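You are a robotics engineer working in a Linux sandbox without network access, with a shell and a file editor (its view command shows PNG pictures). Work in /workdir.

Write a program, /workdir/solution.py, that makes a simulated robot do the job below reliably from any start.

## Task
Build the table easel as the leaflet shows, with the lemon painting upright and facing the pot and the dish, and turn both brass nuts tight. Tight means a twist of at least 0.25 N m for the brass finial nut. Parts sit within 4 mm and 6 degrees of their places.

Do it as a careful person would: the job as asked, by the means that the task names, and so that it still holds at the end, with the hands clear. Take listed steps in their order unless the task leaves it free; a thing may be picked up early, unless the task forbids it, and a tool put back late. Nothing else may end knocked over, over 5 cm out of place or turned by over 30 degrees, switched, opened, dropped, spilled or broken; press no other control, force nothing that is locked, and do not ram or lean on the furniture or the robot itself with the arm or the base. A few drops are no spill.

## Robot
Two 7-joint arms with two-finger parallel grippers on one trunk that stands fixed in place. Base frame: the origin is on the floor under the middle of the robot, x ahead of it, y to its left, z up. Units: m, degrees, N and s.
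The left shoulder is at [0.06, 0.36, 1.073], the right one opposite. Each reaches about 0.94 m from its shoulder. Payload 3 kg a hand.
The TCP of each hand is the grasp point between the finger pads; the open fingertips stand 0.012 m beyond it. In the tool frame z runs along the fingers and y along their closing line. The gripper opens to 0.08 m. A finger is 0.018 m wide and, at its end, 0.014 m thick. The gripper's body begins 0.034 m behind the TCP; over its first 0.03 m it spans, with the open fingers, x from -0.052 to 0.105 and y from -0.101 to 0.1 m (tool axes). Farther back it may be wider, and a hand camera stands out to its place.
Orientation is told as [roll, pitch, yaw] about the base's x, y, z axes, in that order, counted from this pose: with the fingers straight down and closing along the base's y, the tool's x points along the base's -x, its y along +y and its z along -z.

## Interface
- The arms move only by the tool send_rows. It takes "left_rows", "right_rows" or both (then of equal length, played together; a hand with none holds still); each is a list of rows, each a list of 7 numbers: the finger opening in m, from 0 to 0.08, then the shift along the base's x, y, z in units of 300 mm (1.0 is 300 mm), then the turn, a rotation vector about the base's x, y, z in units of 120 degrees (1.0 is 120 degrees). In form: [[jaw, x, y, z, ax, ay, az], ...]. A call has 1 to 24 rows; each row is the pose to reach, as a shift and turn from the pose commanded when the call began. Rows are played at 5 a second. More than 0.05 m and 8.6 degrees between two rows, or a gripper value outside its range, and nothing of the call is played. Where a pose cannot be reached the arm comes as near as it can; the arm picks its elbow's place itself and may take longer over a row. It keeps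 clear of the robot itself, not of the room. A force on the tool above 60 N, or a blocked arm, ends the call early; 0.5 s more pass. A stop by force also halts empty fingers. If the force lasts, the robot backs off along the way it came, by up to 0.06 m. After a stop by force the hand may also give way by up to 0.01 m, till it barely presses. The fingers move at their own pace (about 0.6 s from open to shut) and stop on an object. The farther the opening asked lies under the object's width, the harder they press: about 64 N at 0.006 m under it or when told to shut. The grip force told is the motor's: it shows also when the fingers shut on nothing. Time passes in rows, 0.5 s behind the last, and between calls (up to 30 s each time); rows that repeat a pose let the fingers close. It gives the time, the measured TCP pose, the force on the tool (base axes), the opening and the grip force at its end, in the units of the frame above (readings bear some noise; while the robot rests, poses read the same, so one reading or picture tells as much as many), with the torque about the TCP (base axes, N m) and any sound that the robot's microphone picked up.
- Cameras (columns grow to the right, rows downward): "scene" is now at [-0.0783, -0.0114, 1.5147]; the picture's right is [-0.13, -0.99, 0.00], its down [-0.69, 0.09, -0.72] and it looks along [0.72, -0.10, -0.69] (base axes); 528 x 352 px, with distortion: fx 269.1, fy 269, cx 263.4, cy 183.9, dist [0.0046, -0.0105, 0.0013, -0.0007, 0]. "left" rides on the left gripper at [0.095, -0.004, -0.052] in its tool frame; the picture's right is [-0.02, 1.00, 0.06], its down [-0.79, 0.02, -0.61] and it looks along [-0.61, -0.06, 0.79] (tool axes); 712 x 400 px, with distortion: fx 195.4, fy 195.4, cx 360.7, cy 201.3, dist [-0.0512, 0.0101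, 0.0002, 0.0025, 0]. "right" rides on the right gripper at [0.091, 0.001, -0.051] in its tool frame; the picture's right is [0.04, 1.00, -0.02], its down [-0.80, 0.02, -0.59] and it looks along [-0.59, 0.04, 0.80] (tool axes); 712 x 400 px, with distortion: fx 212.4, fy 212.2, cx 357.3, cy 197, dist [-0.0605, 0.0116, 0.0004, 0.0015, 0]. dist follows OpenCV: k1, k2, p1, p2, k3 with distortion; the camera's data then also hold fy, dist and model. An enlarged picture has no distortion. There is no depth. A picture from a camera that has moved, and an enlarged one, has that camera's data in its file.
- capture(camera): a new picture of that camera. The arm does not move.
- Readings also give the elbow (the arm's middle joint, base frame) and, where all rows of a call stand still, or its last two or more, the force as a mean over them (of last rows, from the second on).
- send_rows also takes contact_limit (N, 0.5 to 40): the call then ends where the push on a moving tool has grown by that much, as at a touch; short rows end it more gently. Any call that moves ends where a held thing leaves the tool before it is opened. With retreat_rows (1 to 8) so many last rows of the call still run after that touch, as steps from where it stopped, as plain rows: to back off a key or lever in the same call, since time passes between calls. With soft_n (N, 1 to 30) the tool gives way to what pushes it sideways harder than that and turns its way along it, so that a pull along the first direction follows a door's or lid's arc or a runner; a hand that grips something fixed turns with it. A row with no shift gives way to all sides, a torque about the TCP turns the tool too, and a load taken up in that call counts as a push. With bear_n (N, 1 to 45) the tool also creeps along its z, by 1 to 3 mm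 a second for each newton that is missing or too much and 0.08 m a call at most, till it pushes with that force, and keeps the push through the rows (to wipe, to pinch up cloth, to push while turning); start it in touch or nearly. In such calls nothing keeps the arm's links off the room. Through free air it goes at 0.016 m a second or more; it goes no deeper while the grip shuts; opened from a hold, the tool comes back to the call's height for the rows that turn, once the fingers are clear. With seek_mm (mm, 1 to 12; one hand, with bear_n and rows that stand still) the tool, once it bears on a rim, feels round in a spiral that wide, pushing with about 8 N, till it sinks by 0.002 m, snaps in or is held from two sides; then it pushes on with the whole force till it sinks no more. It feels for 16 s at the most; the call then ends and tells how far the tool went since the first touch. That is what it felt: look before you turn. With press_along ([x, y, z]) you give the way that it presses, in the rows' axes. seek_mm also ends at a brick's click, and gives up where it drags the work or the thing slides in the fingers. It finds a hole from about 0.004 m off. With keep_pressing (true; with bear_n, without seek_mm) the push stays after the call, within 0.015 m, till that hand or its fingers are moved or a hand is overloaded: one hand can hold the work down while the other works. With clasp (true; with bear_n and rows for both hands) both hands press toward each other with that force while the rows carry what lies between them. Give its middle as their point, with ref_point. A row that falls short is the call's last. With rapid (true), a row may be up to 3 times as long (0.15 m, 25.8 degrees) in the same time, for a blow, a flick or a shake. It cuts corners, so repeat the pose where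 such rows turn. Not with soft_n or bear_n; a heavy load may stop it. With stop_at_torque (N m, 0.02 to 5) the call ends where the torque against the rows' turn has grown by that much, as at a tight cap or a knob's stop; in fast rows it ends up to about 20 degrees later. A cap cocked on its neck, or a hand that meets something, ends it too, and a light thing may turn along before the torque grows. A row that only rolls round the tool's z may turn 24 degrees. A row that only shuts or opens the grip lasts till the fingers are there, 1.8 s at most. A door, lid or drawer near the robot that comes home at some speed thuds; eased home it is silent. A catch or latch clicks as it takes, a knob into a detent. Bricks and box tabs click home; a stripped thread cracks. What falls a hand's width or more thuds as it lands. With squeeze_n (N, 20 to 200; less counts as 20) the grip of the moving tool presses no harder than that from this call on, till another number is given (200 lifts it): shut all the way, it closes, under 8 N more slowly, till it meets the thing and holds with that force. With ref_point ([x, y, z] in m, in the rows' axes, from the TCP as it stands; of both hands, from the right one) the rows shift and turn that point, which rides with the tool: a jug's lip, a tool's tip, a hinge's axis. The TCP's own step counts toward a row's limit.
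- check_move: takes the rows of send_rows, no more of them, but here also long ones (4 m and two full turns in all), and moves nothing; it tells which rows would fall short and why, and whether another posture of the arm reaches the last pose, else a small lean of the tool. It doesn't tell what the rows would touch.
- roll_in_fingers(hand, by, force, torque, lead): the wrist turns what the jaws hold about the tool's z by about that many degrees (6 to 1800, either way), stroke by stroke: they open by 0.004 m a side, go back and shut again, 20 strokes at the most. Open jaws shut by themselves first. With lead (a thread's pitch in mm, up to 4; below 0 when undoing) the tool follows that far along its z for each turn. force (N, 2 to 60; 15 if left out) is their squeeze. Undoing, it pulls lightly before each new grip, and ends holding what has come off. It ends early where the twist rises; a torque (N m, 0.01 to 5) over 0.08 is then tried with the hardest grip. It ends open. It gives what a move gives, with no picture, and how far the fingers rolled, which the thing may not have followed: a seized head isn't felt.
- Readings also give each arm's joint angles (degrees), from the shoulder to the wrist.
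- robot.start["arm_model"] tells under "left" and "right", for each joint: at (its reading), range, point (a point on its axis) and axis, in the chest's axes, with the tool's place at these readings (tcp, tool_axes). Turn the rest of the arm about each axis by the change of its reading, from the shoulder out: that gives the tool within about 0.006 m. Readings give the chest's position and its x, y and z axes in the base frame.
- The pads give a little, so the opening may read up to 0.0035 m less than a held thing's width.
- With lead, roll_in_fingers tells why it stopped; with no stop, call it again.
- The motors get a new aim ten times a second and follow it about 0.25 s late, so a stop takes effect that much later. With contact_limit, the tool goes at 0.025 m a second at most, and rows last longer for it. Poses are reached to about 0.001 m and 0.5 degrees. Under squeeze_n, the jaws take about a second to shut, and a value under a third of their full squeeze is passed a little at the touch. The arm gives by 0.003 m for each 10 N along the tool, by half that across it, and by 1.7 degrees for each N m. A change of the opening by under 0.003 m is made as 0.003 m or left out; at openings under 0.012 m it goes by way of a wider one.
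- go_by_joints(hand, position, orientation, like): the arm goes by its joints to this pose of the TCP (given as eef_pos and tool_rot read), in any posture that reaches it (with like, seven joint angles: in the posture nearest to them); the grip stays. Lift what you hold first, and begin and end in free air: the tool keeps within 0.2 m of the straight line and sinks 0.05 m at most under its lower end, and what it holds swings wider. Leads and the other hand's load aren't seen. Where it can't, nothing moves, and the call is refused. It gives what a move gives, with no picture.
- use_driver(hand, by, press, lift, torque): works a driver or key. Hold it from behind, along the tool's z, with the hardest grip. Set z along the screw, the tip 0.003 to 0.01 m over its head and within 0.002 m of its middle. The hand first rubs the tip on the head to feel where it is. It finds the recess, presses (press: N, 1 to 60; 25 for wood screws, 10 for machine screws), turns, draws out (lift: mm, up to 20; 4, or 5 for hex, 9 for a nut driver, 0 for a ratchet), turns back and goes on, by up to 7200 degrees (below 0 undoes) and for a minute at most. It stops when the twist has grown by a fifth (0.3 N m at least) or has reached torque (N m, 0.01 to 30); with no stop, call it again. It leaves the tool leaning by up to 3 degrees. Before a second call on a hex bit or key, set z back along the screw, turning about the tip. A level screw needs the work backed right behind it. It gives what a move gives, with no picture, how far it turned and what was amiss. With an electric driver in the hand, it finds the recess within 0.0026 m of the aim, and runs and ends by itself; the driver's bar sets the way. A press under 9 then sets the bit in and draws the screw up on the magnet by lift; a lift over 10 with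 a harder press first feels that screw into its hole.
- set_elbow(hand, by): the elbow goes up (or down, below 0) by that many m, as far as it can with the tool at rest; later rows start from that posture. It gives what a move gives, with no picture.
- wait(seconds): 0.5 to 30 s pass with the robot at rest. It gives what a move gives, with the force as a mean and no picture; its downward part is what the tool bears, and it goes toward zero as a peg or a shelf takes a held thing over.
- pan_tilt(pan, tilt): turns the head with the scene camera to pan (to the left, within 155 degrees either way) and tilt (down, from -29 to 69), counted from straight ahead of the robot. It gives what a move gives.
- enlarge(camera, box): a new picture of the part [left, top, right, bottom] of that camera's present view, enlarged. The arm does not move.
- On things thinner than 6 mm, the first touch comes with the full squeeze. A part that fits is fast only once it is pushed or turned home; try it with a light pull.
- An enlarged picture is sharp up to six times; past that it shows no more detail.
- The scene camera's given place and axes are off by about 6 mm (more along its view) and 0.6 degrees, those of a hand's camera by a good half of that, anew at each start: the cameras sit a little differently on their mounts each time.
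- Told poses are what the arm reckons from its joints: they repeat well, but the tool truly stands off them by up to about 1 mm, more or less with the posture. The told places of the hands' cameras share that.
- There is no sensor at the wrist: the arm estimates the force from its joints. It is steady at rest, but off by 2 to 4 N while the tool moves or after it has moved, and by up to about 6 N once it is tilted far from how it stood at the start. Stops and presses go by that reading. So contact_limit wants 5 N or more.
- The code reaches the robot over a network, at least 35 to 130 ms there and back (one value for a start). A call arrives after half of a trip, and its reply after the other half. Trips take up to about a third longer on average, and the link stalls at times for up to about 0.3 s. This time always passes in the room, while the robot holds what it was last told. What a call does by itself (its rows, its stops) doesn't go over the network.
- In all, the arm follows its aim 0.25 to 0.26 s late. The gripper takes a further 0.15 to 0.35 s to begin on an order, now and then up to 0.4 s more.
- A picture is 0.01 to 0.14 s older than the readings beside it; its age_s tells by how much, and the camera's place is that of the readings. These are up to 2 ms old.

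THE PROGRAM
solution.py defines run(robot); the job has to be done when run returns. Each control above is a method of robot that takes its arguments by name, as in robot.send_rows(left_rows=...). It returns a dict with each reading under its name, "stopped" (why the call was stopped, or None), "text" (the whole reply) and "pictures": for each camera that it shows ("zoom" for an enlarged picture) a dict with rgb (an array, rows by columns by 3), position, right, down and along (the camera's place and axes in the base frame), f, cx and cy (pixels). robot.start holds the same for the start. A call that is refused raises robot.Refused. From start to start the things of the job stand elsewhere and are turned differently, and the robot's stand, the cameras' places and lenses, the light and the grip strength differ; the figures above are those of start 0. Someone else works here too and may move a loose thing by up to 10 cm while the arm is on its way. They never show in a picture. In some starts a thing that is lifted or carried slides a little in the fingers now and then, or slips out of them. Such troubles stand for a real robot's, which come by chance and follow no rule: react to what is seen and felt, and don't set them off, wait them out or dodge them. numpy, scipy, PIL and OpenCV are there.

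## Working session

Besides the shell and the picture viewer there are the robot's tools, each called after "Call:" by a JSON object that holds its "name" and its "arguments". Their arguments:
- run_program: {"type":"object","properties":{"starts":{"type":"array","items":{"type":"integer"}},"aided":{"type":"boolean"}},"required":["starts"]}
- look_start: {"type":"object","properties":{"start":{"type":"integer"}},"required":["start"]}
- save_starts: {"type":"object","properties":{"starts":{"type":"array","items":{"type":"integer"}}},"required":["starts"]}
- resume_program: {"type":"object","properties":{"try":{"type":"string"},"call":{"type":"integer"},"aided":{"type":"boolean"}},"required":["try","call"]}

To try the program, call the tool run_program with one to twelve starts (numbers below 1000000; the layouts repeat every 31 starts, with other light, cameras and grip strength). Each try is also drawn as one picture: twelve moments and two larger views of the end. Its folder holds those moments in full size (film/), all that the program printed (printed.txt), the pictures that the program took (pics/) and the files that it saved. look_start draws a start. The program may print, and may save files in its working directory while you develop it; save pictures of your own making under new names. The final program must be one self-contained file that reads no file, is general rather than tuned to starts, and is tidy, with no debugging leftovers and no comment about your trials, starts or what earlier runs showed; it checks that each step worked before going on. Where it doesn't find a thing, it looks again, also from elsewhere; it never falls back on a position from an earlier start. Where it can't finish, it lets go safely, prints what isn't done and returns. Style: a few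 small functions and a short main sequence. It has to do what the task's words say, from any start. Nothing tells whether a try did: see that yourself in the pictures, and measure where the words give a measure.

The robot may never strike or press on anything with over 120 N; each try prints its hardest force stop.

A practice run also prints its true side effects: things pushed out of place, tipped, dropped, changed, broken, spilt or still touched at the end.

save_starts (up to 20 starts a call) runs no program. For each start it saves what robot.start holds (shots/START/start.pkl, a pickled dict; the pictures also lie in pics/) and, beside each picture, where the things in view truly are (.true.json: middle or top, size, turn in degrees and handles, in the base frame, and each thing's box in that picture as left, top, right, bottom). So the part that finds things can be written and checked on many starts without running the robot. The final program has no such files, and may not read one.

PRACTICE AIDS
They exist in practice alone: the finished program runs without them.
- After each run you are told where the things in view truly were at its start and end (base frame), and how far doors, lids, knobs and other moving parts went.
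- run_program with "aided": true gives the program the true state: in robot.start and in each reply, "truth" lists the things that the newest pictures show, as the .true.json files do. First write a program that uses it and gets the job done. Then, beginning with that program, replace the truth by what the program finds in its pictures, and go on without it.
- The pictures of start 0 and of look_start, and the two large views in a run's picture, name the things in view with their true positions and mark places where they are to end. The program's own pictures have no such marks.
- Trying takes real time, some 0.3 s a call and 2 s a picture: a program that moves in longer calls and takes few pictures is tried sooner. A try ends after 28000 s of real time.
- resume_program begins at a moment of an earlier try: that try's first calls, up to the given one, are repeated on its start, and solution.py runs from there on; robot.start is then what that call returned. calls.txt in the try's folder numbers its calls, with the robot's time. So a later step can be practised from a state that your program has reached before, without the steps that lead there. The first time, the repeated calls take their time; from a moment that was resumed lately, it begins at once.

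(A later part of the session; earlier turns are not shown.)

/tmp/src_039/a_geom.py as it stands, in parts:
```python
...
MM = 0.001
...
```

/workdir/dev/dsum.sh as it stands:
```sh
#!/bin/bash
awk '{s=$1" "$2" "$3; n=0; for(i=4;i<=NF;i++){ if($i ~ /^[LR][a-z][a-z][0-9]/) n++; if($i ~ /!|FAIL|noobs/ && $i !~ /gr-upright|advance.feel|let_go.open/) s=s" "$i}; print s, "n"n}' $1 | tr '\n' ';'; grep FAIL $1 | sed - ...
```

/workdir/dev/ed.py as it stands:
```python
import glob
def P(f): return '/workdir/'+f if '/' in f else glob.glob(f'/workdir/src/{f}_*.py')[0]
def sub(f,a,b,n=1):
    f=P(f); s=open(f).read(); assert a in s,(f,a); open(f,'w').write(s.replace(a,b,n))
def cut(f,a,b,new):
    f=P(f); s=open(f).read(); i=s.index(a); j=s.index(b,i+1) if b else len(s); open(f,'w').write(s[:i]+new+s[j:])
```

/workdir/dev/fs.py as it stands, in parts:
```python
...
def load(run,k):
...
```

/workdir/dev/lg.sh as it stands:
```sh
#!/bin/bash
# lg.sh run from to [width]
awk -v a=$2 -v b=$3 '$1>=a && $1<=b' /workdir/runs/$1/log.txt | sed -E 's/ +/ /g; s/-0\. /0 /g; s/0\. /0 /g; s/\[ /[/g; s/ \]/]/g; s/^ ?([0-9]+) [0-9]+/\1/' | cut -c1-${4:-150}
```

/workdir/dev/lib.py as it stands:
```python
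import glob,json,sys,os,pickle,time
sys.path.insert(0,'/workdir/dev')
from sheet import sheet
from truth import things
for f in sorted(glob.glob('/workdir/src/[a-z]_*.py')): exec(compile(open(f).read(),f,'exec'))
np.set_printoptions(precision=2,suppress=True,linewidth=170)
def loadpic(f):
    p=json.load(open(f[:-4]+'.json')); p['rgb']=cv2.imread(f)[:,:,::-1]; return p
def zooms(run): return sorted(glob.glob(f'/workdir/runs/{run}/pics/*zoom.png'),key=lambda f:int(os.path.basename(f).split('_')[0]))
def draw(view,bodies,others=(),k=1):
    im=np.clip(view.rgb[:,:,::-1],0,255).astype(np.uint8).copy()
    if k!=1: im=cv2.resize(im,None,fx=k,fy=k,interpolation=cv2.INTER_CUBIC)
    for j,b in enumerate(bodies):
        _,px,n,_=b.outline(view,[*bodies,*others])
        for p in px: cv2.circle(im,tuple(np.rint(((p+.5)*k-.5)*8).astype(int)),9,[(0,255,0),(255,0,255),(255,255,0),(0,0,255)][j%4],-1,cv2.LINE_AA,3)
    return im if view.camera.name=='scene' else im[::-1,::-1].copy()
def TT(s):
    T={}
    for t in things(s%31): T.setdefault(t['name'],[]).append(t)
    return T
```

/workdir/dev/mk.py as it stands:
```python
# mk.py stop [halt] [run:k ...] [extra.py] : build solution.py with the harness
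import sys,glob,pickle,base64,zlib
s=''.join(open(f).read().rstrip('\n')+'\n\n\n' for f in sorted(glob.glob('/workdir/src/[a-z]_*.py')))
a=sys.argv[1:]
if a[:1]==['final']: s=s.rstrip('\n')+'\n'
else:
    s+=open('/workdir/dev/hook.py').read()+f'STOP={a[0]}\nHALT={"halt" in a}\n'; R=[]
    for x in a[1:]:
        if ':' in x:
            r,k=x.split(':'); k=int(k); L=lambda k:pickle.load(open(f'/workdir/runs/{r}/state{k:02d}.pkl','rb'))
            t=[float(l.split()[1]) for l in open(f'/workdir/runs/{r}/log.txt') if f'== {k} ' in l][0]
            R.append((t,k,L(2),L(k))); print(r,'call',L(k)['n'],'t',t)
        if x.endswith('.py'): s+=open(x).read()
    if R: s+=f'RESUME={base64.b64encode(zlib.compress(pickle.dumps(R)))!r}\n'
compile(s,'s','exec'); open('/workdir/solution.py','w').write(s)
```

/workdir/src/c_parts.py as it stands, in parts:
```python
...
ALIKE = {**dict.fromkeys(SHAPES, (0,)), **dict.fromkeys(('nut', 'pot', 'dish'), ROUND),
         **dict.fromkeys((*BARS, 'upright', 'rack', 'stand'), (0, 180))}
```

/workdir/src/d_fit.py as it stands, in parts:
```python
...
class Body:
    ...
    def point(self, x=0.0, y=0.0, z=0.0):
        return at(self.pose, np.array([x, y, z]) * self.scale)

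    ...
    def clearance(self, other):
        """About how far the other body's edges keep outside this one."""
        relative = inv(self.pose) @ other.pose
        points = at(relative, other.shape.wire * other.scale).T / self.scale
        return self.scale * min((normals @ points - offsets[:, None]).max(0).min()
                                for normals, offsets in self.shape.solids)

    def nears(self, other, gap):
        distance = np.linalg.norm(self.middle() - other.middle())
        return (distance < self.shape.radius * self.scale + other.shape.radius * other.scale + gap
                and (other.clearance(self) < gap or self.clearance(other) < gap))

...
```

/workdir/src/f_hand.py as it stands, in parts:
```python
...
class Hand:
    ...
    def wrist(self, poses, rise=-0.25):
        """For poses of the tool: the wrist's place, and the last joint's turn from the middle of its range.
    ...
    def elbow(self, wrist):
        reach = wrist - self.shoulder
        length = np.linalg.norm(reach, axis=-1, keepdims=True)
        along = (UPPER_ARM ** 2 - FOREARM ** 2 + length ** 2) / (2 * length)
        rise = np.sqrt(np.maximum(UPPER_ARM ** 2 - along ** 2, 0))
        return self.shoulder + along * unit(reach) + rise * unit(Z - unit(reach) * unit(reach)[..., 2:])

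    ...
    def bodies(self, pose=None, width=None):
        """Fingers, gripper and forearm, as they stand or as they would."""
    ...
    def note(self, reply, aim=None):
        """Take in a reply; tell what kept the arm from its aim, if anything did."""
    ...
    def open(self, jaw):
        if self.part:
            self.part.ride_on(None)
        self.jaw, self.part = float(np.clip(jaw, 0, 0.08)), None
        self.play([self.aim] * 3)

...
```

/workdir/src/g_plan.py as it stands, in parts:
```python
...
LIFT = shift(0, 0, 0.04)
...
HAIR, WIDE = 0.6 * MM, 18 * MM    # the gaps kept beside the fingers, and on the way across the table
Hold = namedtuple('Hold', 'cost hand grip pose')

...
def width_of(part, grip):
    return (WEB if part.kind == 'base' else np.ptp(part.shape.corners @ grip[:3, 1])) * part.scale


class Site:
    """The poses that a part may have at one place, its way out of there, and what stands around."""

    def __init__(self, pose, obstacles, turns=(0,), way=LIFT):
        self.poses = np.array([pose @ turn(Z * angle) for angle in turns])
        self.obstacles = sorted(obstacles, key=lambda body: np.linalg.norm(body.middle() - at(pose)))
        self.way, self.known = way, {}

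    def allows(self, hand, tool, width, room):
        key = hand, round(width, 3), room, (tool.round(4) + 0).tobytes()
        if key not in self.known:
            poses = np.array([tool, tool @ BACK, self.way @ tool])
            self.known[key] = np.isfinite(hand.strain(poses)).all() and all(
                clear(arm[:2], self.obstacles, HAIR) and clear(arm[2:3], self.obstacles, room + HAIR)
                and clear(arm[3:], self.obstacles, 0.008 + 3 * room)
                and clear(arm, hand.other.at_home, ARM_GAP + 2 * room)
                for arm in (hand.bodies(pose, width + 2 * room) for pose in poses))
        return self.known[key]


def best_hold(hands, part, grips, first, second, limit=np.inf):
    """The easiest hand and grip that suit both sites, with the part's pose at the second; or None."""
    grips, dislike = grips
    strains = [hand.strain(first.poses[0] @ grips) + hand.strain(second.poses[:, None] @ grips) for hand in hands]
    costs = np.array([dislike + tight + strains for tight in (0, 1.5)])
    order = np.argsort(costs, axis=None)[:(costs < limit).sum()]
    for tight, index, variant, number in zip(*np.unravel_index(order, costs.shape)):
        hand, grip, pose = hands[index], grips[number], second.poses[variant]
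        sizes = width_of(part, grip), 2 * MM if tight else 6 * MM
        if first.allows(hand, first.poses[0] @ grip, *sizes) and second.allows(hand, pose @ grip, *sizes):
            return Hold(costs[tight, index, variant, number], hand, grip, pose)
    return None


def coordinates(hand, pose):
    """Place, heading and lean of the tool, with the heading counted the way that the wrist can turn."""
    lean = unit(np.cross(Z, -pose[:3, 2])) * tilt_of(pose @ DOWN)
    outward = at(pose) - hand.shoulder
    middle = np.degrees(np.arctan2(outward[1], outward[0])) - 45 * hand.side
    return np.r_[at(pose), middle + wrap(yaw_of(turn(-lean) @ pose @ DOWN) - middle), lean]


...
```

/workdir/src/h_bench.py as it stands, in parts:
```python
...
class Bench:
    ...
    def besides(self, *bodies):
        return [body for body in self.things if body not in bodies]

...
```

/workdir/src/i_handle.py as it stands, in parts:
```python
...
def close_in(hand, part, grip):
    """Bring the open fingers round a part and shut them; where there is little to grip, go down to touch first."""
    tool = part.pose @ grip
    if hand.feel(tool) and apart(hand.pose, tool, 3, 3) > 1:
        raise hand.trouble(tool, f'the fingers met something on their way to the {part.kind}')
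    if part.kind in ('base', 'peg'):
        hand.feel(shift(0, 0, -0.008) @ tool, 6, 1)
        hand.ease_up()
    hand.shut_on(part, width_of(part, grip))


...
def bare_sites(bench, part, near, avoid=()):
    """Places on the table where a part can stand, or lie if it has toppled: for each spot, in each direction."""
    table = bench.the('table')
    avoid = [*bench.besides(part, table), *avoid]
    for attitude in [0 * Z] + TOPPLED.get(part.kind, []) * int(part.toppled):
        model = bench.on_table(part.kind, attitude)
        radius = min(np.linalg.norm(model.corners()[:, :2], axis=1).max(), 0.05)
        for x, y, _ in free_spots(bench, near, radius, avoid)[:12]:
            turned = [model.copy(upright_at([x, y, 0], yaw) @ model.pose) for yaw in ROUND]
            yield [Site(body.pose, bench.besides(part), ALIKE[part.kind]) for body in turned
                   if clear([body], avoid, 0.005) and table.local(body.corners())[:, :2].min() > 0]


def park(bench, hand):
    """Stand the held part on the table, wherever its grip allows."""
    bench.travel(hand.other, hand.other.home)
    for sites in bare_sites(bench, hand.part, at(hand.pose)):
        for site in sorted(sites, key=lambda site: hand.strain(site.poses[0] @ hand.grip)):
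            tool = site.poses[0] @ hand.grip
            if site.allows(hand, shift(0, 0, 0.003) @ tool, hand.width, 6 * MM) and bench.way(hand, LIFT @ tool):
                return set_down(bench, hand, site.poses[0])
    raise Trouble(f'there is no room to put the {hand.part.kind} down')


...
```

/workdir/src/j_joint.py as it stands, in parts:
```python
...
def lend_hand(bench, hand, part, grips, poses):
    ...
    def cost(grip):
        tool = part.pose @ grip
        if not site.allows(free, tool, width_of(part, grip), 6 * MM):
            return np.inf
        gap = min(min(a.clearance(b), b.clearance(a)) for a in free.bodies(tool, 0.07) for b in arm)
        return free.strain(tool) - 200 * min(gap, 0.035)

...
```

Call:
{"name": "resume_program", "arguments": {"try": "065_start321", "call": 123}}

```text
start 321: the program ran to its end; ended at 358 s after 135 calls; force stops 0; side effects: the hand isn't clear of easel post; picture: runs/066_start321/film.png
truly, at the start (base frame, m): easel base middle [0.724, -0.038, 0.762], turned -87.0 degrees; easel upright middle [0.872, -0.25, 0.86], turned 165.0 degrees; easel brace middle [0.817, -0.238, 0.793], turned -102.0 degrees; ledge peg middle [0.701, -0.193, 0.753], turned -17.0 degrees; easel upright middle [0.861, -0.303, 0.86], turned 78.0 degrees; easel brace middle [0.806, -0.292, 0.793], turned -102.0 degrees; ledge peg middle [0.574, -0.285, 0.753], turned 164.0 degrees; easel ledge middle [0.773, 0.184, 0.757], turned -5.0 degrees; lemon painting middle [0.609, 0.229, 0.796], turned 100.0 degrees; dark clamp bar middle [0.804, 0.115, 0.757], turned 8.0 degrees; easel head rail middle [0.81, 0.289, 0.756], turned -23.0 degrees; blue water pot middle [0.716, -0.415, 0.769], turned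 9.0 degrees; white paint dish middle [0.698, -0.29, 0.758], turned 5.0 degrees; brass finial nut middle [0.598, -0.368, 0.756], turned -110.0 degrees; brass finial nut middle [0.582, -0.179, 0.756], turned -123.0 degrees; slotted block middle [0.609, 0.229, 0.759], turned -80.0 degrees
truly, at the end (base frame, m): easel base middle [0.623, -0.053, 0.762], turned -140.0 degrees; easel upright middle [0.583, -0.118, 0.86], turned -140.0 degrees; easel brace middle [0.817, -0.239, 0.793], turned -102.0 degrees; ledge peg middle [0.543, -0.419, 0.753], turned 0.0 degrees; easel upright middle [0.694, -0.025, 0.86], turned -140.0 degrees; easel brace middle [0.806, -0.292, 0.793], turned -102.0 degrees; ledge peg middle [0.574, -0.285, 0.753], turned 164.0 degrees; easel ledge middle [0.773, 0.184, 0.757], turned -5.0 degrees; lemon painting middle [0.609, 0.229, 0.796], turned 100.0 degrees; dark clamp bar middle [0.804, 0.115, 0.757], turned 8.0 degrees; easel head rail middle [0.81, 0.289, 0.756], turned -23.0 degrees; blue water pot middle [0.716, -0.415, 0.769], turned 9.0 degrees; white paint dish middle [0.698, -0.29, 0.758], turned 5.0 degrees; brass finial nut middle [0.598, -0.368, 0.756], turned -110.0 degrees; brass finial nut middle [0.541, -0.22, 0.756], turned -134.0 degrees; slotted block middle [0.609, 0.229, 0.759], turned -80.0 degrees
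```

```bash
cd /workdir/dev; ./lg.sh 066_start321 0 9999 170 | grep -v "line\|SITS" | head -50
```

```text
127 == 3 fit upright -1 real 104 cpu 1
136 meas | upr [-0.1 0.7 0 0.2 0 0] a95
138 feel right False short [0.2 -0.1 0] F [0.6, 0.0, 1.3]
139 grip right upright 15.4/15.4 [0 0.3 185.8] [-8.7 -4.5 -29.7 0] 60.7
144 !! TROUBLE the upright slipped in the fingers ['travel', 'swing', 'note', 'slip']
144 free_hands
144 park 
148 meas | upr [-2. -3.1 -1.9 0.9 -1.4 0.3] a91,89
151 feel right True short [-0.5 0.3 -15.9] F [1.0, 0.6, 1.8]
167 meas | upr [0.1 -0.2 0 0 -0.1 -0.2] a93
169 feel right False short [-0.2 -0.3 -0.3] F [0.6, -0.6, 1.2]
170 grip right upright 15.4/15.4 [0.2 -0.2 186.4] [30.1 -0.1 0.2 0] 61.4
184 meas | upr [-0.1 0 0.2 -0.3 0 0.3] a81,92
189 meas | bas [-0.4 0.1 -0.4 0 0 0] a100,0,100,99 | upr [0.2 -0.7 0 0.1 0 -0.2] a96,82,90,92
197 feel right True short [-0.5 0.3 -6.2] F [0.6, 0.4, 1.3]
197 advance upright from [-0.3 -0.6 2.4 -0.2 0.2 0.2] to 27 got 20.6
203 meas | bas [0.1 -0.2 -0.4 0 0 0] a99,99,94,96 | upr [0.1 0.2 0.2 0 0 -1.4] a98,97,89,94
203 == 4 fit upright 1 real 191 cpu 5
223 meas | upr [0.1 0.1 0 0 -0.1 0.7] a98
225 feel right False short [0.2 0.5 -0.2] F [-0.1, 0.2, 1.4]
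226 grip right upright 15.4/15.4 [9.1 0.5 180.3] [-14. -3.9 -14.7 0] 60.8
239 meas | upr [-0.2 -1.3 0.4 -0.4 0 0.3] a81,87
244 meas | bas [-0.1 0.4 -0.3 0 0 0.1] a100,0,100,99 | upr [0.4 0.5 -0.6 0 0 -0.3] a94,96,100,98
252 feel right True short [-0.3 0.1 -6.5] F [0.9, 0.7, 1.5]
252 advance upright from [0 0.1 2.5 0 -0.1 -0.3] to 27 got 20.6
258 meas | bas [0 0 -0.4 0 0 0] a98,100,97,100 | upr [-0.3 0.1 0.3 0.1 0 -0.1] a100,100,92,100
258 END elb 0.3599 real 255 cpu 7
```

```bash
cd /workdir/dev; cat > t2.py <<'EOF'
from fs import *
B=load('065_start317',6); h=B.hands[1]
f=open('/workdir/runs/065_start317/arm.pkl','rb')
while True:
    try: n,o=pickle.load(f)
    except EOFError: break
    if 327<=n<=337:
        o['text']=''; h.note(o); w=h.wrist(h.pose,.3)[0]
        print(n,coordinates(h,h.pose),o['right_joint angles'],'elb',o['right_elbow'],h.elbow(w),[(a.kind,b.kind,round(min(a.clearance(b),b.clearance(a))*1e3)) for a in h.bodies()[2:] for b in B.things if a.nears(b,.06) and b.kind=='upright'])
print([(b.kind,b.point()) for b in B.things if b.kind=='upright'])
EOF
python t2.py; cd ..; grep -l "leant on" runs/05[89]*/log.txt runs/06*/log.txt; grep -h "leant on" runs/05[89]*/log.txt runs/06*/log.txt | cut -c1-150
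```

```text
327 [  0.77  -0.22   0.79 -14.31  -1.5   -4.67   0.  ] [12.5, 49.4, -1.6, 87.8, -1.8, 38.6, 27.2] elb [0.3469, -0.2989, 1.216] [ 0.35 -0.3   1.22] [('gripper', 'upright', 58), ('forearm', 'upright', 54), ('forearm', 'upright', 22)]
328 [  0.77  -0.22   0.79 -14.31  -1.5   -4.67   0.  ] [12.6, 49.4, -1.6, 87.8, -1.8, 38.6, 27.2] elb [0.347, -0.298, 1.2159] [ 0.35 -0.3   1.22] [('gripper', 'upright', 58), ('forearm', 'upright', 53), ('forearm', 'upright', 22)]
329 [  0.77  -0.22   0.83 -14.31  -1.48  -4.58   0.  ] [12.6, 45.0, -1.7, 89.1, -1.7, 41.7, 27.0] elb [0.3349, -0.301, 1.2379] [ 0.34 -0.3   1.24] [('gripper', 'upright', 59), ('forearm', 'upright', 48)]
330 [  0.77  -0.23   0.89 -14.31  -1.48  -4.58   0.  ] [12.7, 39.1, -1.7, 89.4, -1.7, 47.3, 26.8] elb [0.3169, -0.305, 1.2659] [ 0.32 -0.31  1.27] []
331 [ 0.65 -0.2   0.89 -0.22 -0.52 -5.    0.  ] [39.5, 24.5, -24.5, 117.6, 13.7, 36.0, 6.8] elb [0.2361, -0.2592, 1.329] [ 0.25 -0.31  1.33] [('gripper', 'upright', 45), ('gripper', 'upright', 27)]
332 [ 0.65 -0.2   0.81 -0.22 -0.52 -4.9   0.  ] [35.5, 33.9, -19.4, 116.5, 18.6, 27.8, 3.7] elb [0.2721, -0.242, 1.2919] [ 0.29 -0.3   1.3 ] [('gripper', 'upright', 42), ('gripper', 'upright', 17), ('forearm', 'upright', 29)]
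335 [ 0.65 -0.2   0.79  0.1   0.01 -4.1   0.  ] [33.7, 36.3, -17.5, 115.6, 19.9, 26.9, 2.1] elb [0.2817, -0.242, 1.2811] [ 0.3  -0.29  1.29] [('gripper', 'upright', 43), ('gripper', 'upright', 18), ('forearm', 'upright', 22)]
336 [ 0.65 -0.2   0.77  0.2   0.01 -4.1   0.  ] [32.7, 38.9, -16.2, 114.5, 20.7, 25.2, 1.6] elb [0.2911, -0.2392, 1.2689] [ 0.31 -0.29  1.27] [('gripper', 'upright', 43), ('gripper', 'upright', 15), ('forearm', 'upright', 17)]
337 [ 0.65 -0.2   0.85  0.2   0.01 -4.1   0.  ] [35.9, 28.7, -20.4, 117.3, 15.7, 32.6, 4.9] elb [0.2551, -0.254, 1.3132] [ 0.27 -0.3   1.32] [('gripper', 'upright', 44), ('gripper', 'upright', 18), ('forearm', 'upright', 56)]
[('upright', array([ 0.69, -0.03,  0.74])), ('upright', array([ 0.58, -0.12,  0.74]))]
runs/058_start266/log.txt
runs/065_start317/log.txt
 403   559    > send_rows the right forearm leant on something, up to 36 N
 404   560    > send_rows the right forearm leant on something, up to 36 N
 336   482    > send_rows the right forearm leant on something, up to 7 N
```

```bash
cd /workdir/dev; cat > e.py <<'EOF'
from ed import *
sub('g','''its way out of there, and what stands around."""

    def __init__(self, pose, obstacles, turns=(0,), way=LIFT):''','''its way out, what stands around, and the least room to keep."""

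    def __init__(self, pose, obstacles, turns=(0,), way=LIFT, room=SNUG):''')
sub('g',"self.way, self.known = way, {}","self.way, self.room, self.known = way, room, {}")
sub('g',"""    def allows(self, hand, tool, width, room):
""","""    def allows(self, hand, tool, width, room=ROOMY):
        room = max(room, self.room)
""")
sub('g',"Hold = namedtuple","SNUG, ROOMY = 2 * MM, 6 * MM      # how far each finger can open at a site\nHold = namedtuple")
sub('g',"2 * MM if tight else 6 * MM","SNUG if tight else ROOMY")
sub('i',"bench.besides(part), ALIKE[part.kind]) for body in turned","bench.besides(part), ALIKE[part.kind], room=ROOMY) for body in turned")
sub('i',"hand.width, 6 * MM)","hand.width)")
sub('j',"width_of(part, grip), 6 * MM)","width_of(part, grip))")
EOF
python e.py; python mk.py final; (OMP_NUM_THREADS=1 python dry.py $(seq 0 2 30) > /tmp/dryA.txt 2>&1 &  OMP_NUM_THREADS=1 python dry.py $(seq 1 2 30) > /tmp/dryB.txt 2>&1; wait); ./dsum.sh /tmp/dryA.txt; ./dsum.sh /tmp/dryB.txt
```

```text
Still running in the background as job /tmp/bash_jobs.1000/3e1726409895 (pid 18759).
```

```bash
cat /tmp/bash_jobs.1000/3e1726409895/stdout /tmp/bash_jobs.1000/3e1726409895/stderr; cd /workdir; awk 'length>120{print FNR": "$0}' solution.py; grep -n "open(\|pickle\|print(\|imwrite" solution.py | grep -v "hand.open\|self.open\|def open"; tail -22 solution.py
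```

```text
0 77s 1368 n31;2 42s 1153 !pe8 n26;4 39s 1160 n27;6 70s 1308 n31;8 43s 1170 n27;10 77s 1327 !pull n33;12 54s 1240 n30;14 66s 1264 n29;16 71s 1334 !pe7 n32;18 47s 1252 n28;20 40s 1199 !pe7 n27;22 37s 1083 n24;24 68s 1335 n32;26 54s 1349 !di9 n31;28 41s 1265 n29;30 42s 1136 n26;1 42s 1216 n28;3 64s 1273 n30;5 67s 1223 n27;7 51s 1246 n29;9 44s 1181 n28;11 68s 1204 n27;13 66s 1270 n28;15 43s 1113 n25;17 46s 1204 n27;19 90s 1263 n31;21 62s 1298 n29;23 42s 1186 n27;25 51s 1295 !pull !br8 n29;27 56s 1288 !pe7 n30;29 45s 1157 !br7 n26;1924:        print(f'Stopped: {trouble}. Not done:', ', '.join(kind for kind, _ in to_do))
            return step(bench, *details)
        except Trouble as trouble:
            reason = trouble
    raise reason


def run(robot):
    bench, to_do = Bench(robot), FRAME + MOUNT + WARE
    try:
        attempt(bench, survey)
        as_found = bench.the('base').pose, lambda stance: 0
        stances = (TURNED, partial(brace_strain, bench.hands[1])), (FACING, facing_strain), as_found
        for stance, steps in zip(stances, (FRAME, MOUNT, WARE)):
            bench.stance = stance
            attempt(bench, slide_base)
            for step in steps:
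                attempt(bench, fit, *step)
                to_do.remove(step)
    except Trouble as trouble:
        print(f'Stopped: {trouble}. Not done:', ', '.join(kind for kind, _ in to_do))
    with suppress(Trouble):
        attempt(bench, free_hands)
```

Call:
{"name": "run_program", "arguments": {"starts": [322,323,324,325,326,327,328,329,330,331]}}

```text
start 322: the program ran to its end; ended at 2006 s after 1152 calls; force stops 0; side effects: none; picture: runs/067_start322/film.png
truly, at the start (base frame, m): easel base middle [0.814, 0.089, 0.745], turned -69.0 degrees; easel upright middle [0.817, -0.103, 0.843], turned 172.0 degrees; easel brace middle [0.762, -0.095, 0.776], turned -97.0 degrees; ledge peg middle [0.604, -0.042, 0.737], turned -59.0 degrees; easel upright middle [0.81, -0.156, 0.843], turned 83.0 degrees; easel brace middle [0.755, -0.149, 0.776], turned -97.0 degrees; ledge peg middle [0.675, -0.124, 0.737], turned -69.0 degrees; easel ledge middle [0.762, 0.267, 0.74], turned 15.0 degrees; lemon painting middle [0.585, 0.288, 0.779], turned 116.0 degrees; dark clamp bar middle [0.723, 0.37, 0.74], turned -12.0 degrees; easel head rail middle [0.706, 0.474, 0.739], turned 28.0 degrees; blue water pot middle [0.714, -0.247, 0.752], turned -4.0 degrees; white paint dish middle [0.808, -0.28, 0.741], turned 18.0 degrees; brass finial nut middle [0.606, -0.147, 0.739], turned -65.0 degrees; brass finial nut middle [0.596, -0.186, 0.739], turned -98.0 degrees; slotted block middle [0.585, 0.288, 0.742], turned -64.0 degrees
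truly, at the end (base frame, m): easel base middle [0.817, 0.087, 0.745], turned -70.0 degrees; easel upright middle [0.864, 0.028, 0.843], turned -72.0 degrees; easel brace middle [0.897, 0.039, 0.772], turned -70.0 degrees; ledge peg middle [0.859, 0.026, 0.808], turned -72.0 degrees; easel upright middle [0.815, 0.163, 0.843], turned 109.0 degrees; easel brace middle [0.848, 0.175, 0.772], turned -70.0 degrees; ledge peg middle [0.81, 0.162, 0.808], turned -71.0 degrees; easel ledge middle [0.84, 0.096, 0.819], turned -70.0 degrees; lemon painting middle [0.84, 0.096, 0.859], turned -70.0 degrees; dark clamp bar middle [0.84, 0.096, 0.904], turned -70.0 degrees; easel head rail middle [0.84, 0.095, 0.933], turned -69.0 degrees; blue water pot middle [0.752, 0.099, 0.771], turned -12.0 degrees; white paint dish middle [0.774, 0.041, 0.761], turned 29.0 degrees; brass finial nut middle [0.864, 0.028, 0.945], turned 38.0 degrees; brass finial nut middle [0.815, 0.163, 0.945], turned 25.0 degrees; slotted block middle [0.585, 0.288, 0.742], turned -64.0 degrees

start 323: the program ran to its end; ended at 1928 s after 1229 calls; force stops 0; side effects: none; picture: runs/067_start323/film.png
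truly, at the start (base frame, m): easel base middle [0.767, -0.084, 0.749], turned -95.0 degrees; easel upright middle [0.885, -0.24, 0.848], turned 86.0 degrees; easel brace middle [0.829, -0.236, 0.781], turned -94.0 degrees; ledge peg middle [0.575, -0.356, 0.741], turned -166.0 degrees; easel upright middle [0.882, -0.294, 0.848], turned 86.0 degrees; easel brace middle [0.825, -0.291, 0.781], turned -94.0 degrees; ledge peg middle [0.607, -0.229, 0.741], turned -66.0 degrees; easel ledge middle [0.82, 0.182, 0.745], turned 7.0 degrees; lemon painting middle [0.623, 0.232, 0.784], turned 87.0 degrees; dark clamp bar middle [0.74, 0.084, 0.744], turned -13.0 degrees; easel head rail middle [0.781, 0.26, 0.743], turned -1.0 degrees; blue water pot middle [0.695, -0.298, 0.756], turned -25.0 degrees; white paint dish middle [0.834, -0.39, 0.746], turned 14.0 degrees; brass finial nut middle [0.679, -0.212, 0.743], turned -125.0 degrees; brass finial nut middle [0.609, -0.295, 0.743], turned -92.0 degrees; slotted block middle [0.623, 0.232, 0.747], turned -93.0 degrees
truly, at the end (base frame, m): easel base middle [0.765, -0.085, 0.749], turned -96.0 degrees; easel upright middle [0.782, -0.16, 0.848], turned -97.0 degrees; easel brace middle [0.818, -0.163, 0.777], turned -96.0 degrees; ledge peg middle [0.791, -0.014, 0.813], turned -97.0 degrees; easel upright middle [0.797, -0.014, 0.848], turned -97.0 degrees; easel brace middle [0.832, -0.018, 0.777], turned -96.0 degrees; ledge peg middle [0.777, -0.159, 0.813], turned -97.0 degrees; easel ledge middle [0.79, -0.087, 0.824], turned -96.0 degrees; lemon painting middle [0.79, -0.086, 0.864], turned -96.0 degrees; dark clamp bar middle [0.79, -0.087, 0.909], turned -96.0 degrees; easel head rail middle [0.79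, -0.087, 0.939], turned -96.0 degrees; blue water pot middle [0.711, -0.046, 0.776], turned -53.0 degrees; white paint dish middle [0.705, -0.108, 0.765], turned 11.0 degrees; brass finial nut middle [0.797, -0.014, 0.951], turned 165.0 degrees; brass finial nut middle [0.782, -0.16, 0.951], turned -121.0 degrees

start 324: the program ran to its end; ended at 1936 s after 1195 calls; force stops 0; side effects: none; picture: runs/067_start324/film.png
truly, at the start (base frame, m): easel base middle [0.782, 0.081, 0.76], turned -101.0 degrees; easel upright middle [0.827, -0.089, 0.859], turned 74.0 degrees; easel brace middle [0.773, -0.073, 0.792], turned -106.0 degrees; ledge peg middle [0.597, 0.008, 0.752], turned -129.0 degrees; easel upright middle [0.812, -0.141, 0.859], turned 74.0 degrees; easel brace middle [0.758, -0.125, 0.792], turned -106.0 degrees; ledge peg middle [0.574, -0.06, 0.752], turned -141.0 degrees; easel ledge middle [0.761, 0.319, 0.755], turned 172.0 degrees; lemon painting middle [0.568, 0.26, 0.794], turned 85.0 degrees; dark clamp bar middle [0.742, 0.257, 0.755], turned -180.0 degrees; easel head rail middle [0.676, 0.416, 0.754], turned 31.0 degrees; blue water pot middle [0.676, -0.222, 0.767], turned 9.0 degrees; white paint dish middle [0.822, -0.294, 0.756], turned 6.0 degrees; brass finial nut middle [0.604, -0.247, 0.754], turned -57.0 degrees; brass finial nut middle [0.607, -0.157, 0.754], turned -71.0 degrees; slotted block middle [0.568, 0.26, 0.757], turned -95.0 degrees
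truly, at the end (base frame, m): easel base middle [0.783, 0.08, 0.76], turned -101.0 degrees; easel upright middle [0.793, 0.003, 0.859], turned -102.0 degrees; easel brace middle [0.828, -0.003, 0.788], turned -101.0 degrees; ledge peg middle [0.788, 0.005, 0.824], turned -102.0 degrees; easel upright middle [0.821, 0.147, 0.859], turned 78.0 degrees; easel brace middle [0.855, 0.141, 0.788], turned -101.0 degrees; ledge peg middle [0.815, 0.148, 0.824], turned -102.0 degrees; easel ledge middle [0.807, 0.075, 0.835], turned 79.0 degrees; lemon painting middle [0.808, 0.075, 0.875], turned -101.0 degrees; dark clamp bar middle [0.807, 0.075, 0.921], turned 79.0 degrees; easel head rail middle [0.807, 0.075, 0.95], turned -101.0 degrees; blue water pot middle [0.732, 0.123, 0.787], turned -51.0 degrees; white paint dish middle [0.721, 0.063, 0.776], turned -35.0 degrees; brass finial nut middle [0.821, 0.147, 0.963], turned 24.0 degrees; brass finial nut middle [0.793, 0.003, 0.963], turned 28.0 degrees; slotted block middle [0.569, 0.26, 0.757], turned -95.0 degrees

start 325: the program ran to its end; ended at 1840 s after 1113 calls; force stops 0; side effects: none; picture: runs/067_start325/film.png
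truly, at the start (base frame, m): easel base middle [0.743, -0.064, 0.745], turned -95.0 degrees; easel upright middle [0.771, -0.252, 0.844], turned 61.0 degrees; easel brace middle [0.721, -0.225, 0.776], turned -119.0 degrees; ledge peg middle [0.576, -0.117, 0.736], turned -105.0 degrees; easel upright middle [0.744, -0.3, 0.844], turned 61.0 degrees; easel brace middle [0.694, -0.273, 0.776], turned -119.0 degrees; ledge peg middle [0.862, -0.332, 0.736], turned 5.0 degrees; easel ledge middle [0.799, 0.107, 0.74], turned -1.0 degrees; lemon painting middle [0.653, 0.194, 0.779], turned 114.0 degrees; dark clamp bar middle [0.797, 0.194, 0.739], turned -12.0 degrees; easel head rail middle [0.785, 0.288, 0.738], turned -19.0 degrees; blue water pot middle [0.696, -0.351, 0.752], turned -29.0 degrees; white paint dish middle [0.571, -0.385, 0.741], turned 41.0 degrees; brass finial nut middle [0.535, -0.246, 0.738], turned -78.0 degrees; brass finial nut middle [0.59, -0.222, 0.738], turned -75.0 degrees; slotted block middle [0.653, 0.194, 0.742], turned -66.0 degrees
truly, at the end (base frame, m): easel base middle [0.743, -0.064, 0.745], turned -95.0 degrees; easel upright middle [0.762, -0.139, 0.844], turned 84.0 degrees; easel brace middle [0.797, -0.143, 0.772], turned -95.0 degrees; ledge peg middle [0.769, 0.008, 0.808], turned -97.0 degrees; easel upright middle [0.774, 0.007, 0.844], turned 83.0 degrees; easel brace middle [0.81, 0.004, 0.772], turned -95.0 degrees; ledge peg middle [0.756, -0.139, 0.808], turned -96.0 degrees; easel ledge middle [0.768, -0.066, 0.82], turned -95.0 degrees; lemon painting middle [0.769, -0.067, 0.861], turned -95.0 degrees; dark clamp bar middle [0.768, -0.066, 0.906], turned -95.0 degrees; easel head rail middle [0.768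, -0.066, 0.936], turned -95.0 degrees; blue water pot middle [0.688, -0.026, 0.771], turned -52.0 degrees; white paint dish middle [0.683, -0.089, 0.76], turned 37.0 degrees; brass finial nut middle [0.762, -0.139, 0.949], turned 104.0 degrees; brass finial nut middle [0.774, 0.007, 0.949], turned -121.0 degrees

start 326: the program ran to its end; ended at 2059 s after 1220 calls; force stops 0; side effects: none; picture: runs/067_start326/film.png
truly, at the start (base frame, m): easel base middle [0.741, -0.104, 0.742], turned -115.0 degrees; easel upright middle [0.811, -0.3, 0.837], turned 169.0 degrees; easel brace middle [0.758, -0.291, 0.772], turned -99.0 degrees; ledge peg middle [0.595, -0.1, 0.734], turned -140.0 degrees; easel upright middle [0.803, -0.351, 0.837], turned 81.0 degrees; easel brace middle [0.749, -0.342, 0.772], turned -99.0 degrees; ledge peg middle [0.56, -0.313, 0.734], turned -6.0 degrees; easel ledge middle [0.777, 0.08, 0.738], turned -8.0 degrees; lemon painting middle [0.631, 0.182, 0.775], turned 68.0 degrees; dark clamp bar middle [0.842, 0.128, 0.737], turned -15.0 degrees; easel head rail middle [0.791, 0.222, 0.736], turned 8.0 degrees; blue water pot middle [0.652, -0.344, 0.749], turned -15.0 degrees; white paint dish middle [0.571, -0.177, 0.739], turned 6.0 degrees; brass finial nut middle [0.881, -0.338, 0.736], turned -105.0 degrees; brass finial nut middle [0.579, -0.361, 0.736], turned -107.0 degrees; slotted block middle [0.631, 0.182, 0.74], turned -112.0 degrees
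truly, at the end (base frame, m): easel base middle [0.741, -0.103, 0.742], turned -116.0 degrees; easel upright middle [0.731, -0.176, 0.837], turned -118.0 degrees; easel brace middle [0.761, -0.191, 0.768], turned -116.0 degrees; ledge peg middle [0.727, -0.174, 0.803], turned -118.0 degrees; easel upright middle [0.792, -0.051, 0.837], turned 63.0 degrees; easel brace middle [0.822, -0.065, 0.768], turned -116.0 degrees; ledge peg middle [0.788, -0.048, 0.803], turned -117.0 degrees; easel ledge middle [0.762, -0.114, 0.814], turned -116.0 degrees; lemon painting middle [0.762, -0.114, 0.852], turned -116.0 degrees; dark clamp bar middle [0.762, -0.114, 0.896], turned -116.0 degrees; easel head rail middle [0.762, -0.114, 0.924], turned -116.0 degrees; blue water pot middle [0.705, -0.051, 0.768], turned -74.0 degrees; white paint dish middle [0.679, -0.105, 0.757], turned -50.0 degrees; brass finial nut middle [0.731, -0.176, 0.936], turned -81.0 degrees; brass finial nut middle [0.792, -0.051, 0.936], turned -107.0 degrees

start 327: the program ran to its end; ended at 1890 s after 1158 calls; force stops 0; side effects: none; picture: runs/067_start327/film.png
truly, at the start (base frame, m): easel base middle [0.768, -0.022, 0.761], turned -106.0 degrees; easel upright middle [0.814, -0.232, 0.86], turned 89.0 degrees; easel brace middle [0.757, -0.231, 0.792], turned -91.0 degrees; ledge peg middle [0.653, -0.403, 0.752], turned 24.0 degrees; easel upright middle [0.813, -0.287, 0.86], turned 89.0 degrees; easel brace middle [0.756, -0.286, 0.792], turned -91.0 degrees; ledge peg middle [0.668, -0.181, 0.752], turned -110.0 degrees; easel ledge middle [0.793, 0.135, 0.756], turned -15.0 degrees; lemon painting middle [0.633, 0.225, 0.795], turned 91.0 degrees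; dark clamp bar middle [0.828, 0.198, 0.755], turned -25.0 degrees; easel head rail middle [0.785, 0.281, 0.754], turned -5.0 degrees; blue water pot middle [0.685, -0.358, 0.768], turned -20.0 degrees; white paint dish middle [0.831, -0.367, 0.757], turned -30.0 degrees; brass finial nut middle [0.568, -0.339, 0.754], turned -106.0 degrees; brass finial nut middle [0.615, -0.116, 0.754], turned -64.0 degrees; slotted block middle [0.633, 0.225, 0.758], turned -89.0 degrees
truly, at the end (base frame, m): easel base middle [0.768, -0.022, 0.761], turned -106.0 degrees; easel upright middle [0.771, -0.1, 0.86], turned 73.0 degrees; easel brace middle [0.805, -0.109, 0.788], turned -106.0 degrees; ledge peg middle [0.766, -0.098, 0.824], turned -107.0 degrees; easel upright middle [0.811, 0.042, 0.86], turned 73.0 degrees; easel brace middle [0.845, 0.033, 0.788], turned -106.0 degrees; ledge peg middle [0.806, 0.044, 0.824], turned -107.0 degrees; easel ledge middle [0.792, -0.029, 0.836], turned -106.0 degrees; lemon painting middle [0.792, -0.029, 0.876], turned -106.0 degrees; dark clamp bar middle [0.791, -0.029, 0.922], turned -106.0 degrees; easel head rail middle [0.792, -0.028, 0.951], turned -105.0 degrees; blue water pot middle [0.721, 0.026, 0.787], turned -53.0 degrees; white paint dish middle [0.703, -0.034, 0.777], turned -46.0 degrees; brass finial nut middle [0.771, -0.1, 0.964], turned 74.0 degrees; brass finial nut middle [0.811, 0.042, 0.964], turned 136.0 degrees; slotted block middle [0.633, 0.225, 0.758], turned -89.0 degrees

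start 328: the program ran to its end; ended at 1924 s after 1188 calls; force stops 0; side effects: none; picture: runs/067_start328/film.png
truly, at the start (base frame, m): easel base middle [0.73, 0.016, 0.743], turned -79.0 degrees; easel upright middle [0.888, -0.171, 0.84], turned 92.0 degrees; easel brace middle [0.832, -0.173, 0.773], turned -88.0 degrees; ledge peg middle [0.732, -0.138, 0.734], turned -89.0 degrees; easel upright middle [0.89, -0.224, 0.84], turned 92.0 degrees; easel brace middle [0.834, -0.227, 0.773], turned -88.0 degrees; ledge peg middle [0.601, -0.258, 0.734], turned 171.0 degrees; easel ledge middle [0.772, 0.272, 0.738], turned -179.0 degrees; lemon painting middle [0.613, 0.334, 0.776], turned 76.0 degrees; dark clamp bar middle [0.765, 0.175, 0.737], turned 166.0 degrees; easel head rail middle [0.785, 0.332, 0.736], turned -2.0 degrees; blue water pot middle [0.746, -0.245, 0.749], turned 14.0 degrees; white paint dish middle [0.82, -0.307, 0.739], turned -12.0 degrees; brass finial nut middle [0.598, -0.17, 0.736], turned -112.0 degrees; brass finial nut middle [0.659, -0.309, 0.736], turned -110.0 degrees; slotted block middle [0.613, 0.334, 0.74], turned -104.0 degrees
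truly, at the end (base frame, m): easel base middle [0.732, 0.015, 0.743], turned -79.0 degrees; easel upright middle [0.741, 0.09, 0.84], turned -80.0 degrees; easel brace middle [0.775, 0.097, 0.77], turned -79.0 degrees; ledge peg middle [0.736, 0.089, 0.805], turned -80.0 degrees; easel upright middle [0.77, -0.05, 0.84], turned -80.0 degrees; easel brace middle [0.803, -0.044, 0.77], turned -79.0 degrees; ledge peg middle [0.764, -0.051, 0.805], turned -80.0 degrees; easel ledge middle [0.755, 0.02, 0.816], turned 101.0 degrees; lemon painting middle [0.756, 0.02, 0.856], turned -79.0 degrees; dark clamp bar middle [0.755, 0.02, 0.9], turned 102.0 degrees; easel head rail middle [0.756, 0.02, 0.929], turned -78.0 degrees; blue water pot middle [0.67, 0.036, 0.769], turned -4.0 degrees; white paint dish middle [0.682, -0.024, 0.758], turned -28.0 degrees; brass finial nut middle [0.741, 0.09, 0.942], turned -176.0 degrees; brass finial nut middle [0.77, -0.05, 0.942], turned -155.0 degrees; slotted block middle [0.613, 0.334, 0.74], turned -104.0 degrees

start 329: the program ran to its end; ended at 2023 s after 1163 calls; force stops 0; side effects: none; picture: runs/067_start329/film.png
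truly, at the start (base frame, m): easel base middle [0.769, 0.075, 0.744], turned -67.0 degrees; easel upright middle [0.897, -0.098, 0.841], turned 84.0 degrees; easel brace middle [0.842, -0.092, 0.775], turned -96.0 degrees; ledge peg middle [0.611, -0.235, 0.736], turned -39.0 degrees; easel upright middle [0.892, -0.151, 0.841], turned 84.0 degrees; easel brace middle [0.836, -0.145, 0.775], turned -96.0 degrees; ledge peg middle [0.696, -0.112, 0.736], turned -80.0 degrees; easel ledge middle [0.795, 0.304, 0.739], turned 4.0 degrees; lemon painting middle [0.611, 0.389, 0.778], turned -62.0 degrees; dark clamp bar middle [0.695, 0.221, 0.739], turned 14.0 degrees; easel head rail middle [0.782, 0.418, 0.738], turned 37.0 degrees; blue water pot middle [0.718, -0.194, 0.751], turned 4.0 degrees; white paint dish middle [0.814, -0.228, 0.74], turned 15.0 degrees; brass finial nut middle [0.651, -0.18, 0.738], turned -110.0 degrees; brass finial nut middle [0.586, 0.02, 0.738], turned -137.0 degrees; slotted block middle [0.611, 0.389, 0.741], turned -62.0 degrees
truly, at the end (base frame, m): easel base middle [0.77, 0.075, 0.744], turned -67.0 degrees; easel upright middle [0.82, 0.018, 0.841], turned -68.0 degrees; easel brace middle [0.852, 0.032, 0.771], turned -67.0 degrees; ledge peg middle [0.758, 0.149, 0.806], turned -68.0 degrees; easel upright middle [0.763, 0.151, 0.841], turned -68.0 degrees; easel brace middle [0.795, 0.164, 0.771], turned -67.0 degrees; ledge peg middle [0.815, 0.016, 0.806], turned -68.0 degrees; easel ledge middle [0.792, 0.084, 0.818], turned -67.0 degrees; lemon painting middle [0.792, 0.085, 0.857], turned -67.0 degrees; dark clamp bar middle [0.792, 0.084, 0.902], turned -67.0 degrees; easel head rail middle [0.792, 0.085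, 0.931], turned -67.0 degrees; blue water pot middle [0.705, 0.083, 0.77], turned -12.0 degrees; white paint dish middle [0.729, 0.026, 0.759], turned 21.0 degrees; brass finial nut middle [0.82, 0.018, 0.943], turned 47.0 degrees; brass finial nut middle [0.763, 0.15, 0.943], turned 85.0 degrees; slotted block middle [0.611, 0.389, 0.741], turned -62.0 degrees

start 330: the program ran to its end; ended at 2019 s after 1179 calls; force stops 0; side effects: none; picture: runs/067_start330/film.png
truly, at the start (base frame, m): easel base middle [0.773, 0.061, 0.748], turned -88.0 degrees; easel upright middle [0.854, -0.105, 0.849], turned 96.0 degrees; easel brace middle [0.796, -0.111, 0.78], turned -84.0 degrees; ledge peg middle [0.722, -0.312, 0.74], turned -22.0 degrees; easel upright middle [0.86, -0.16, 0.849], turned 96.0 degrees; easel brace middle [0.803, -0.167, 0.78], turned -84.0 degrees; ledge peg middle [0.593, -0.162, 0.74], turned -86.0 degrees; easel ledge middle [0.757, 0.308, 0.743], turned -166.0 degrees; lemon painting middle [0.6, 0.355, 0.783], turned -76.0 degrees; dark clamp bar middle [0.725, 0.221, 0.743], turned -179.0 degrees; easel head rail middle [0.765, 0.387, 0.742], turned 4.0 degrees; blue water pot middle [0.687, -0.246, 0.755], turned -1.0 degrees; white paint dish middle [0.914, -0.244, 0.744], turned -43.0 degrees; brass finial nut middle [0.613, -0.224, 0.742], turned -75.0 degrees; brass finial nut middle [0.644, -0.11, 0.742], turned -119.0 degrees; slotted block middle [0.6, 0.355, 0.745], turned -76.0 degrees
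truly, at the end (base frame, m): easel base middle [0.77, 0.064, 0.748], turned -89.0 degrees; easel upright middle [0.794, 0.139, 0.849], turned -91.0 degrees; easel brace middle [0.832, -0.01, 0.776], turned -89.0 degrees; ledge peg middle [0.79, -0.011, 0.813], turned -91.0 degrees; easel upright middle [0.796, -0.011, 0.849], turned -91.0 degrees; easel brace middle [0.83, 0.139, 0.776], turned -89.0 degrees; ledge peg middle [0.788, 0.139, 0.813], turned -91.0 degrees; easel ledge middle [0.795, 0.064, 0.825], turned 91.0 degrees; lemon painting middle [0.796, 0.064, 0.866], turned -89.0 degrees; dark clamp bar middle [0.795, 0.064, 0.913], turned 91.0 degrees; easel head rail middle [0.795, 0.065, 0.943], turned -89.0 degrees; blue water pot middle [0.71, 0.097, 0.775], turned -20.0 degrees; white paint dish middle [0.711, 0.033, 0.764], turned -15.0 degrees; brass finial nut middle [0.796, -0.011, 0.956], turned 153.0 degrees; brass finial nut middle [0.794, 0.139, 0.956], turned -12.0 degrees; slotted block middle [0.599, 0.355, 0.745], turned -76.0 degrees

start 331: the program ran to its end; ended at 1866 s after 1165 calls; force stops 0; side effects: none; picture: runs/067_start331/film.png
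truly, at the start (base frame, m): easel base middle [0.685, -0.069, 0.751], turned -98.0 degrees; easel upright middle [0.844, -0.272, 0.845], turned 73.0 degrees; easel brace middle [0.792, -0.256, 0.781], turned -107.0 degrees; ledge peg middle [0.695, -0.254, 0.743], turned -116.0 degrees; easel upright middle [0.828, -0.322, 0.845], turned 72.0 degrees; easel brace middle [0.777, -0.306, 0.781], turned -107.0 degrees; ledge peg middle [0.532, -0.246, 0.743], turned -18.0 degrees; easel ledge middle [0.755, 0.105, 0.746], turned -17.0 degrees; lemon painting middle [0.644, 0.257, 0.783], turned 70.0 degrees; dark clamp bar middle [0.788, 0.152, 0.746], turned -15.0 degrees; easel head rail middle [0.791, 0.213, 0.745], turned -19.0 degrees; blue water pot middle [0.663, -0.328, 0.757], turned 0.0 degrees; white paint dish middle [0.77, -0.445, 0.747], turned -25.0 degrees; brass finial nut middle [0.594, -0.206, 0.745], turned -56.0 degrees; brass finial nut middle [0.585, -0.307, 0.745], turned -105.0 degrees; slotted block middle [0.644, 0.257, 0.748], turned -110.0 degrees
truly, at the end (base frame, m): easel base middle [0.686, -0.071, 0.751], turned -99.0 degrees; easel upright middle [0.697, -0.144, 0.845], turned -101.0 degrees; easel brace middle [0.73, -0.15, 0.777], turned -99.0 degrees; ledge peg middle [0.692, -0.143, 0.811], turned -101.0 degrees; easel upright middle [0.72, -0.006, 0.845], turned 79.0 degrees; easel brace middle [0.753, -0.012, 0.777], turned -99.0 degrees; ledge peg middle [0.715, -0.005, 0.811], turned -101.0 degrees; easel ledge middle [0.709, -0.075, 0.822], turned -99.0 degrees; lemon painting middle [0.709, -0.075, 0.861], turned -99.0 degrees; dark clamp bar middle [0.709, -0.075, 0.904], turned -99.0 degrees; easel head rail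 middle [0.708, -0.076, 0.932], turned -99.0 degrees; blue water pot middle [0.637, -0.031, 0.776], turned -35.0 degrees; white paint dish middle [0.627, -0.09, 0.766], turned -34.0 degrees; brass finial nut middle [0.72, -0.006, 0.944], turned -132.0 degrees; brass finial nut middle [0.697, -0.144, 0.944], turned 158.0 degrees
```

```bash
cd /workdir/runs; ls 067_start322 067_start322/film; grep -n "roll_in" -A14 067_start322/calls.txt | cut -c1-260 | head -40; for d in 067_*; do echo "$d $(cat $d/printed.txt | head -2) $(grep -ci 'stopped\|leant\|left the tool\|thud' $d/calls.txt)"; done; python - <<'EOF'
import cv2,glob,numpy as np,os
ims=[]
for d in sorted(glob.glob('067_*')):
    f=sorted(glob.glob(d+'/film/*'))
    im=cv2.imread(d+'/film.png')[400:600,960:1280]
    g=[x for x in f if 'end' not in x][-1]
    im=cv2.resize(cv2.imread(g),(528,352)); cv2.putText(im,d[-3:],(5,25),0,.8,(255,255,255),2); ims.append(im)
ims+= [ims[0]*0]*2
cv2.imwrite('/tmp/ends.jpg',np.vstack([np.hstack(ims[i:i+3]) for i in range(0,12,3)]))
EOF
```

```text
067_start322:
calls.txt
film
film.png
pics
printed.txt
solution.py

067_start322/film:
00_0s.png
01_66s.png
02_114s.png
03_180s.png
04_287s.png
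05_443s.png
06_672s.png
07_829s.png
08_1024s.png
09_1262s.png
10_1618s.png
11_2006s.png
933:933 1435.5 s roll_in_fingers
934:934 1496.5 s roll_in_fingers
935:935 1536.5 s roll_in_fingers
936-936 1537.7 s send_rows
937-937 1539.3 s send_rows
938-938 1540.9 s send_rows
939-939 1541.8 s send_rows
940-940 1542.6 s send_rows
941-941 1543.4 s send_rows
942-942 1544.2 s send_rows
943-943 1545.1 s send_rows
944-944 1545.9 s send_rows
945-945 1546.7 s send_rows
946-946 1547.5 s send_rows
947-947 1548.3 s send_rows
948-948 1549.2 s send_rows
949-949 1550.0 s send_rows
--
1011:1011 1696.8 s roll_in_fingers
1012:1012 1758.0 s roll_in_fingers
1013:1013 1806.8 s roll_in_fingers
1014-1014 1808.0 s send_rows
1015-1015 1812.0 s send_rows
1016-1016 1813.6 s send_rows
1017-1017 1814.5 s send_rows
1018-1018 1815.3 s send_rows
1019-1019 1816.1 s send_rows
1020-1020 1817.1 s send_rows
1021-1021 1818.7 s send_rows
1022-1022 1820.6 s send_rows
1023-1023 1822.0 s send_rows
1024-1024 1823.8 s send_rows
1025-1025 1824.0 s enlarge
1026-1026 1824.1 s enlarge
1027-1027 1826.4 s go_by_joints
067_start322  0
067_start323  0
067_start324  0
067_start325  0
067_start326  0
067_start327  0
067_start328  0
067_start329  0
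067_start330  0
067_start331  0
```

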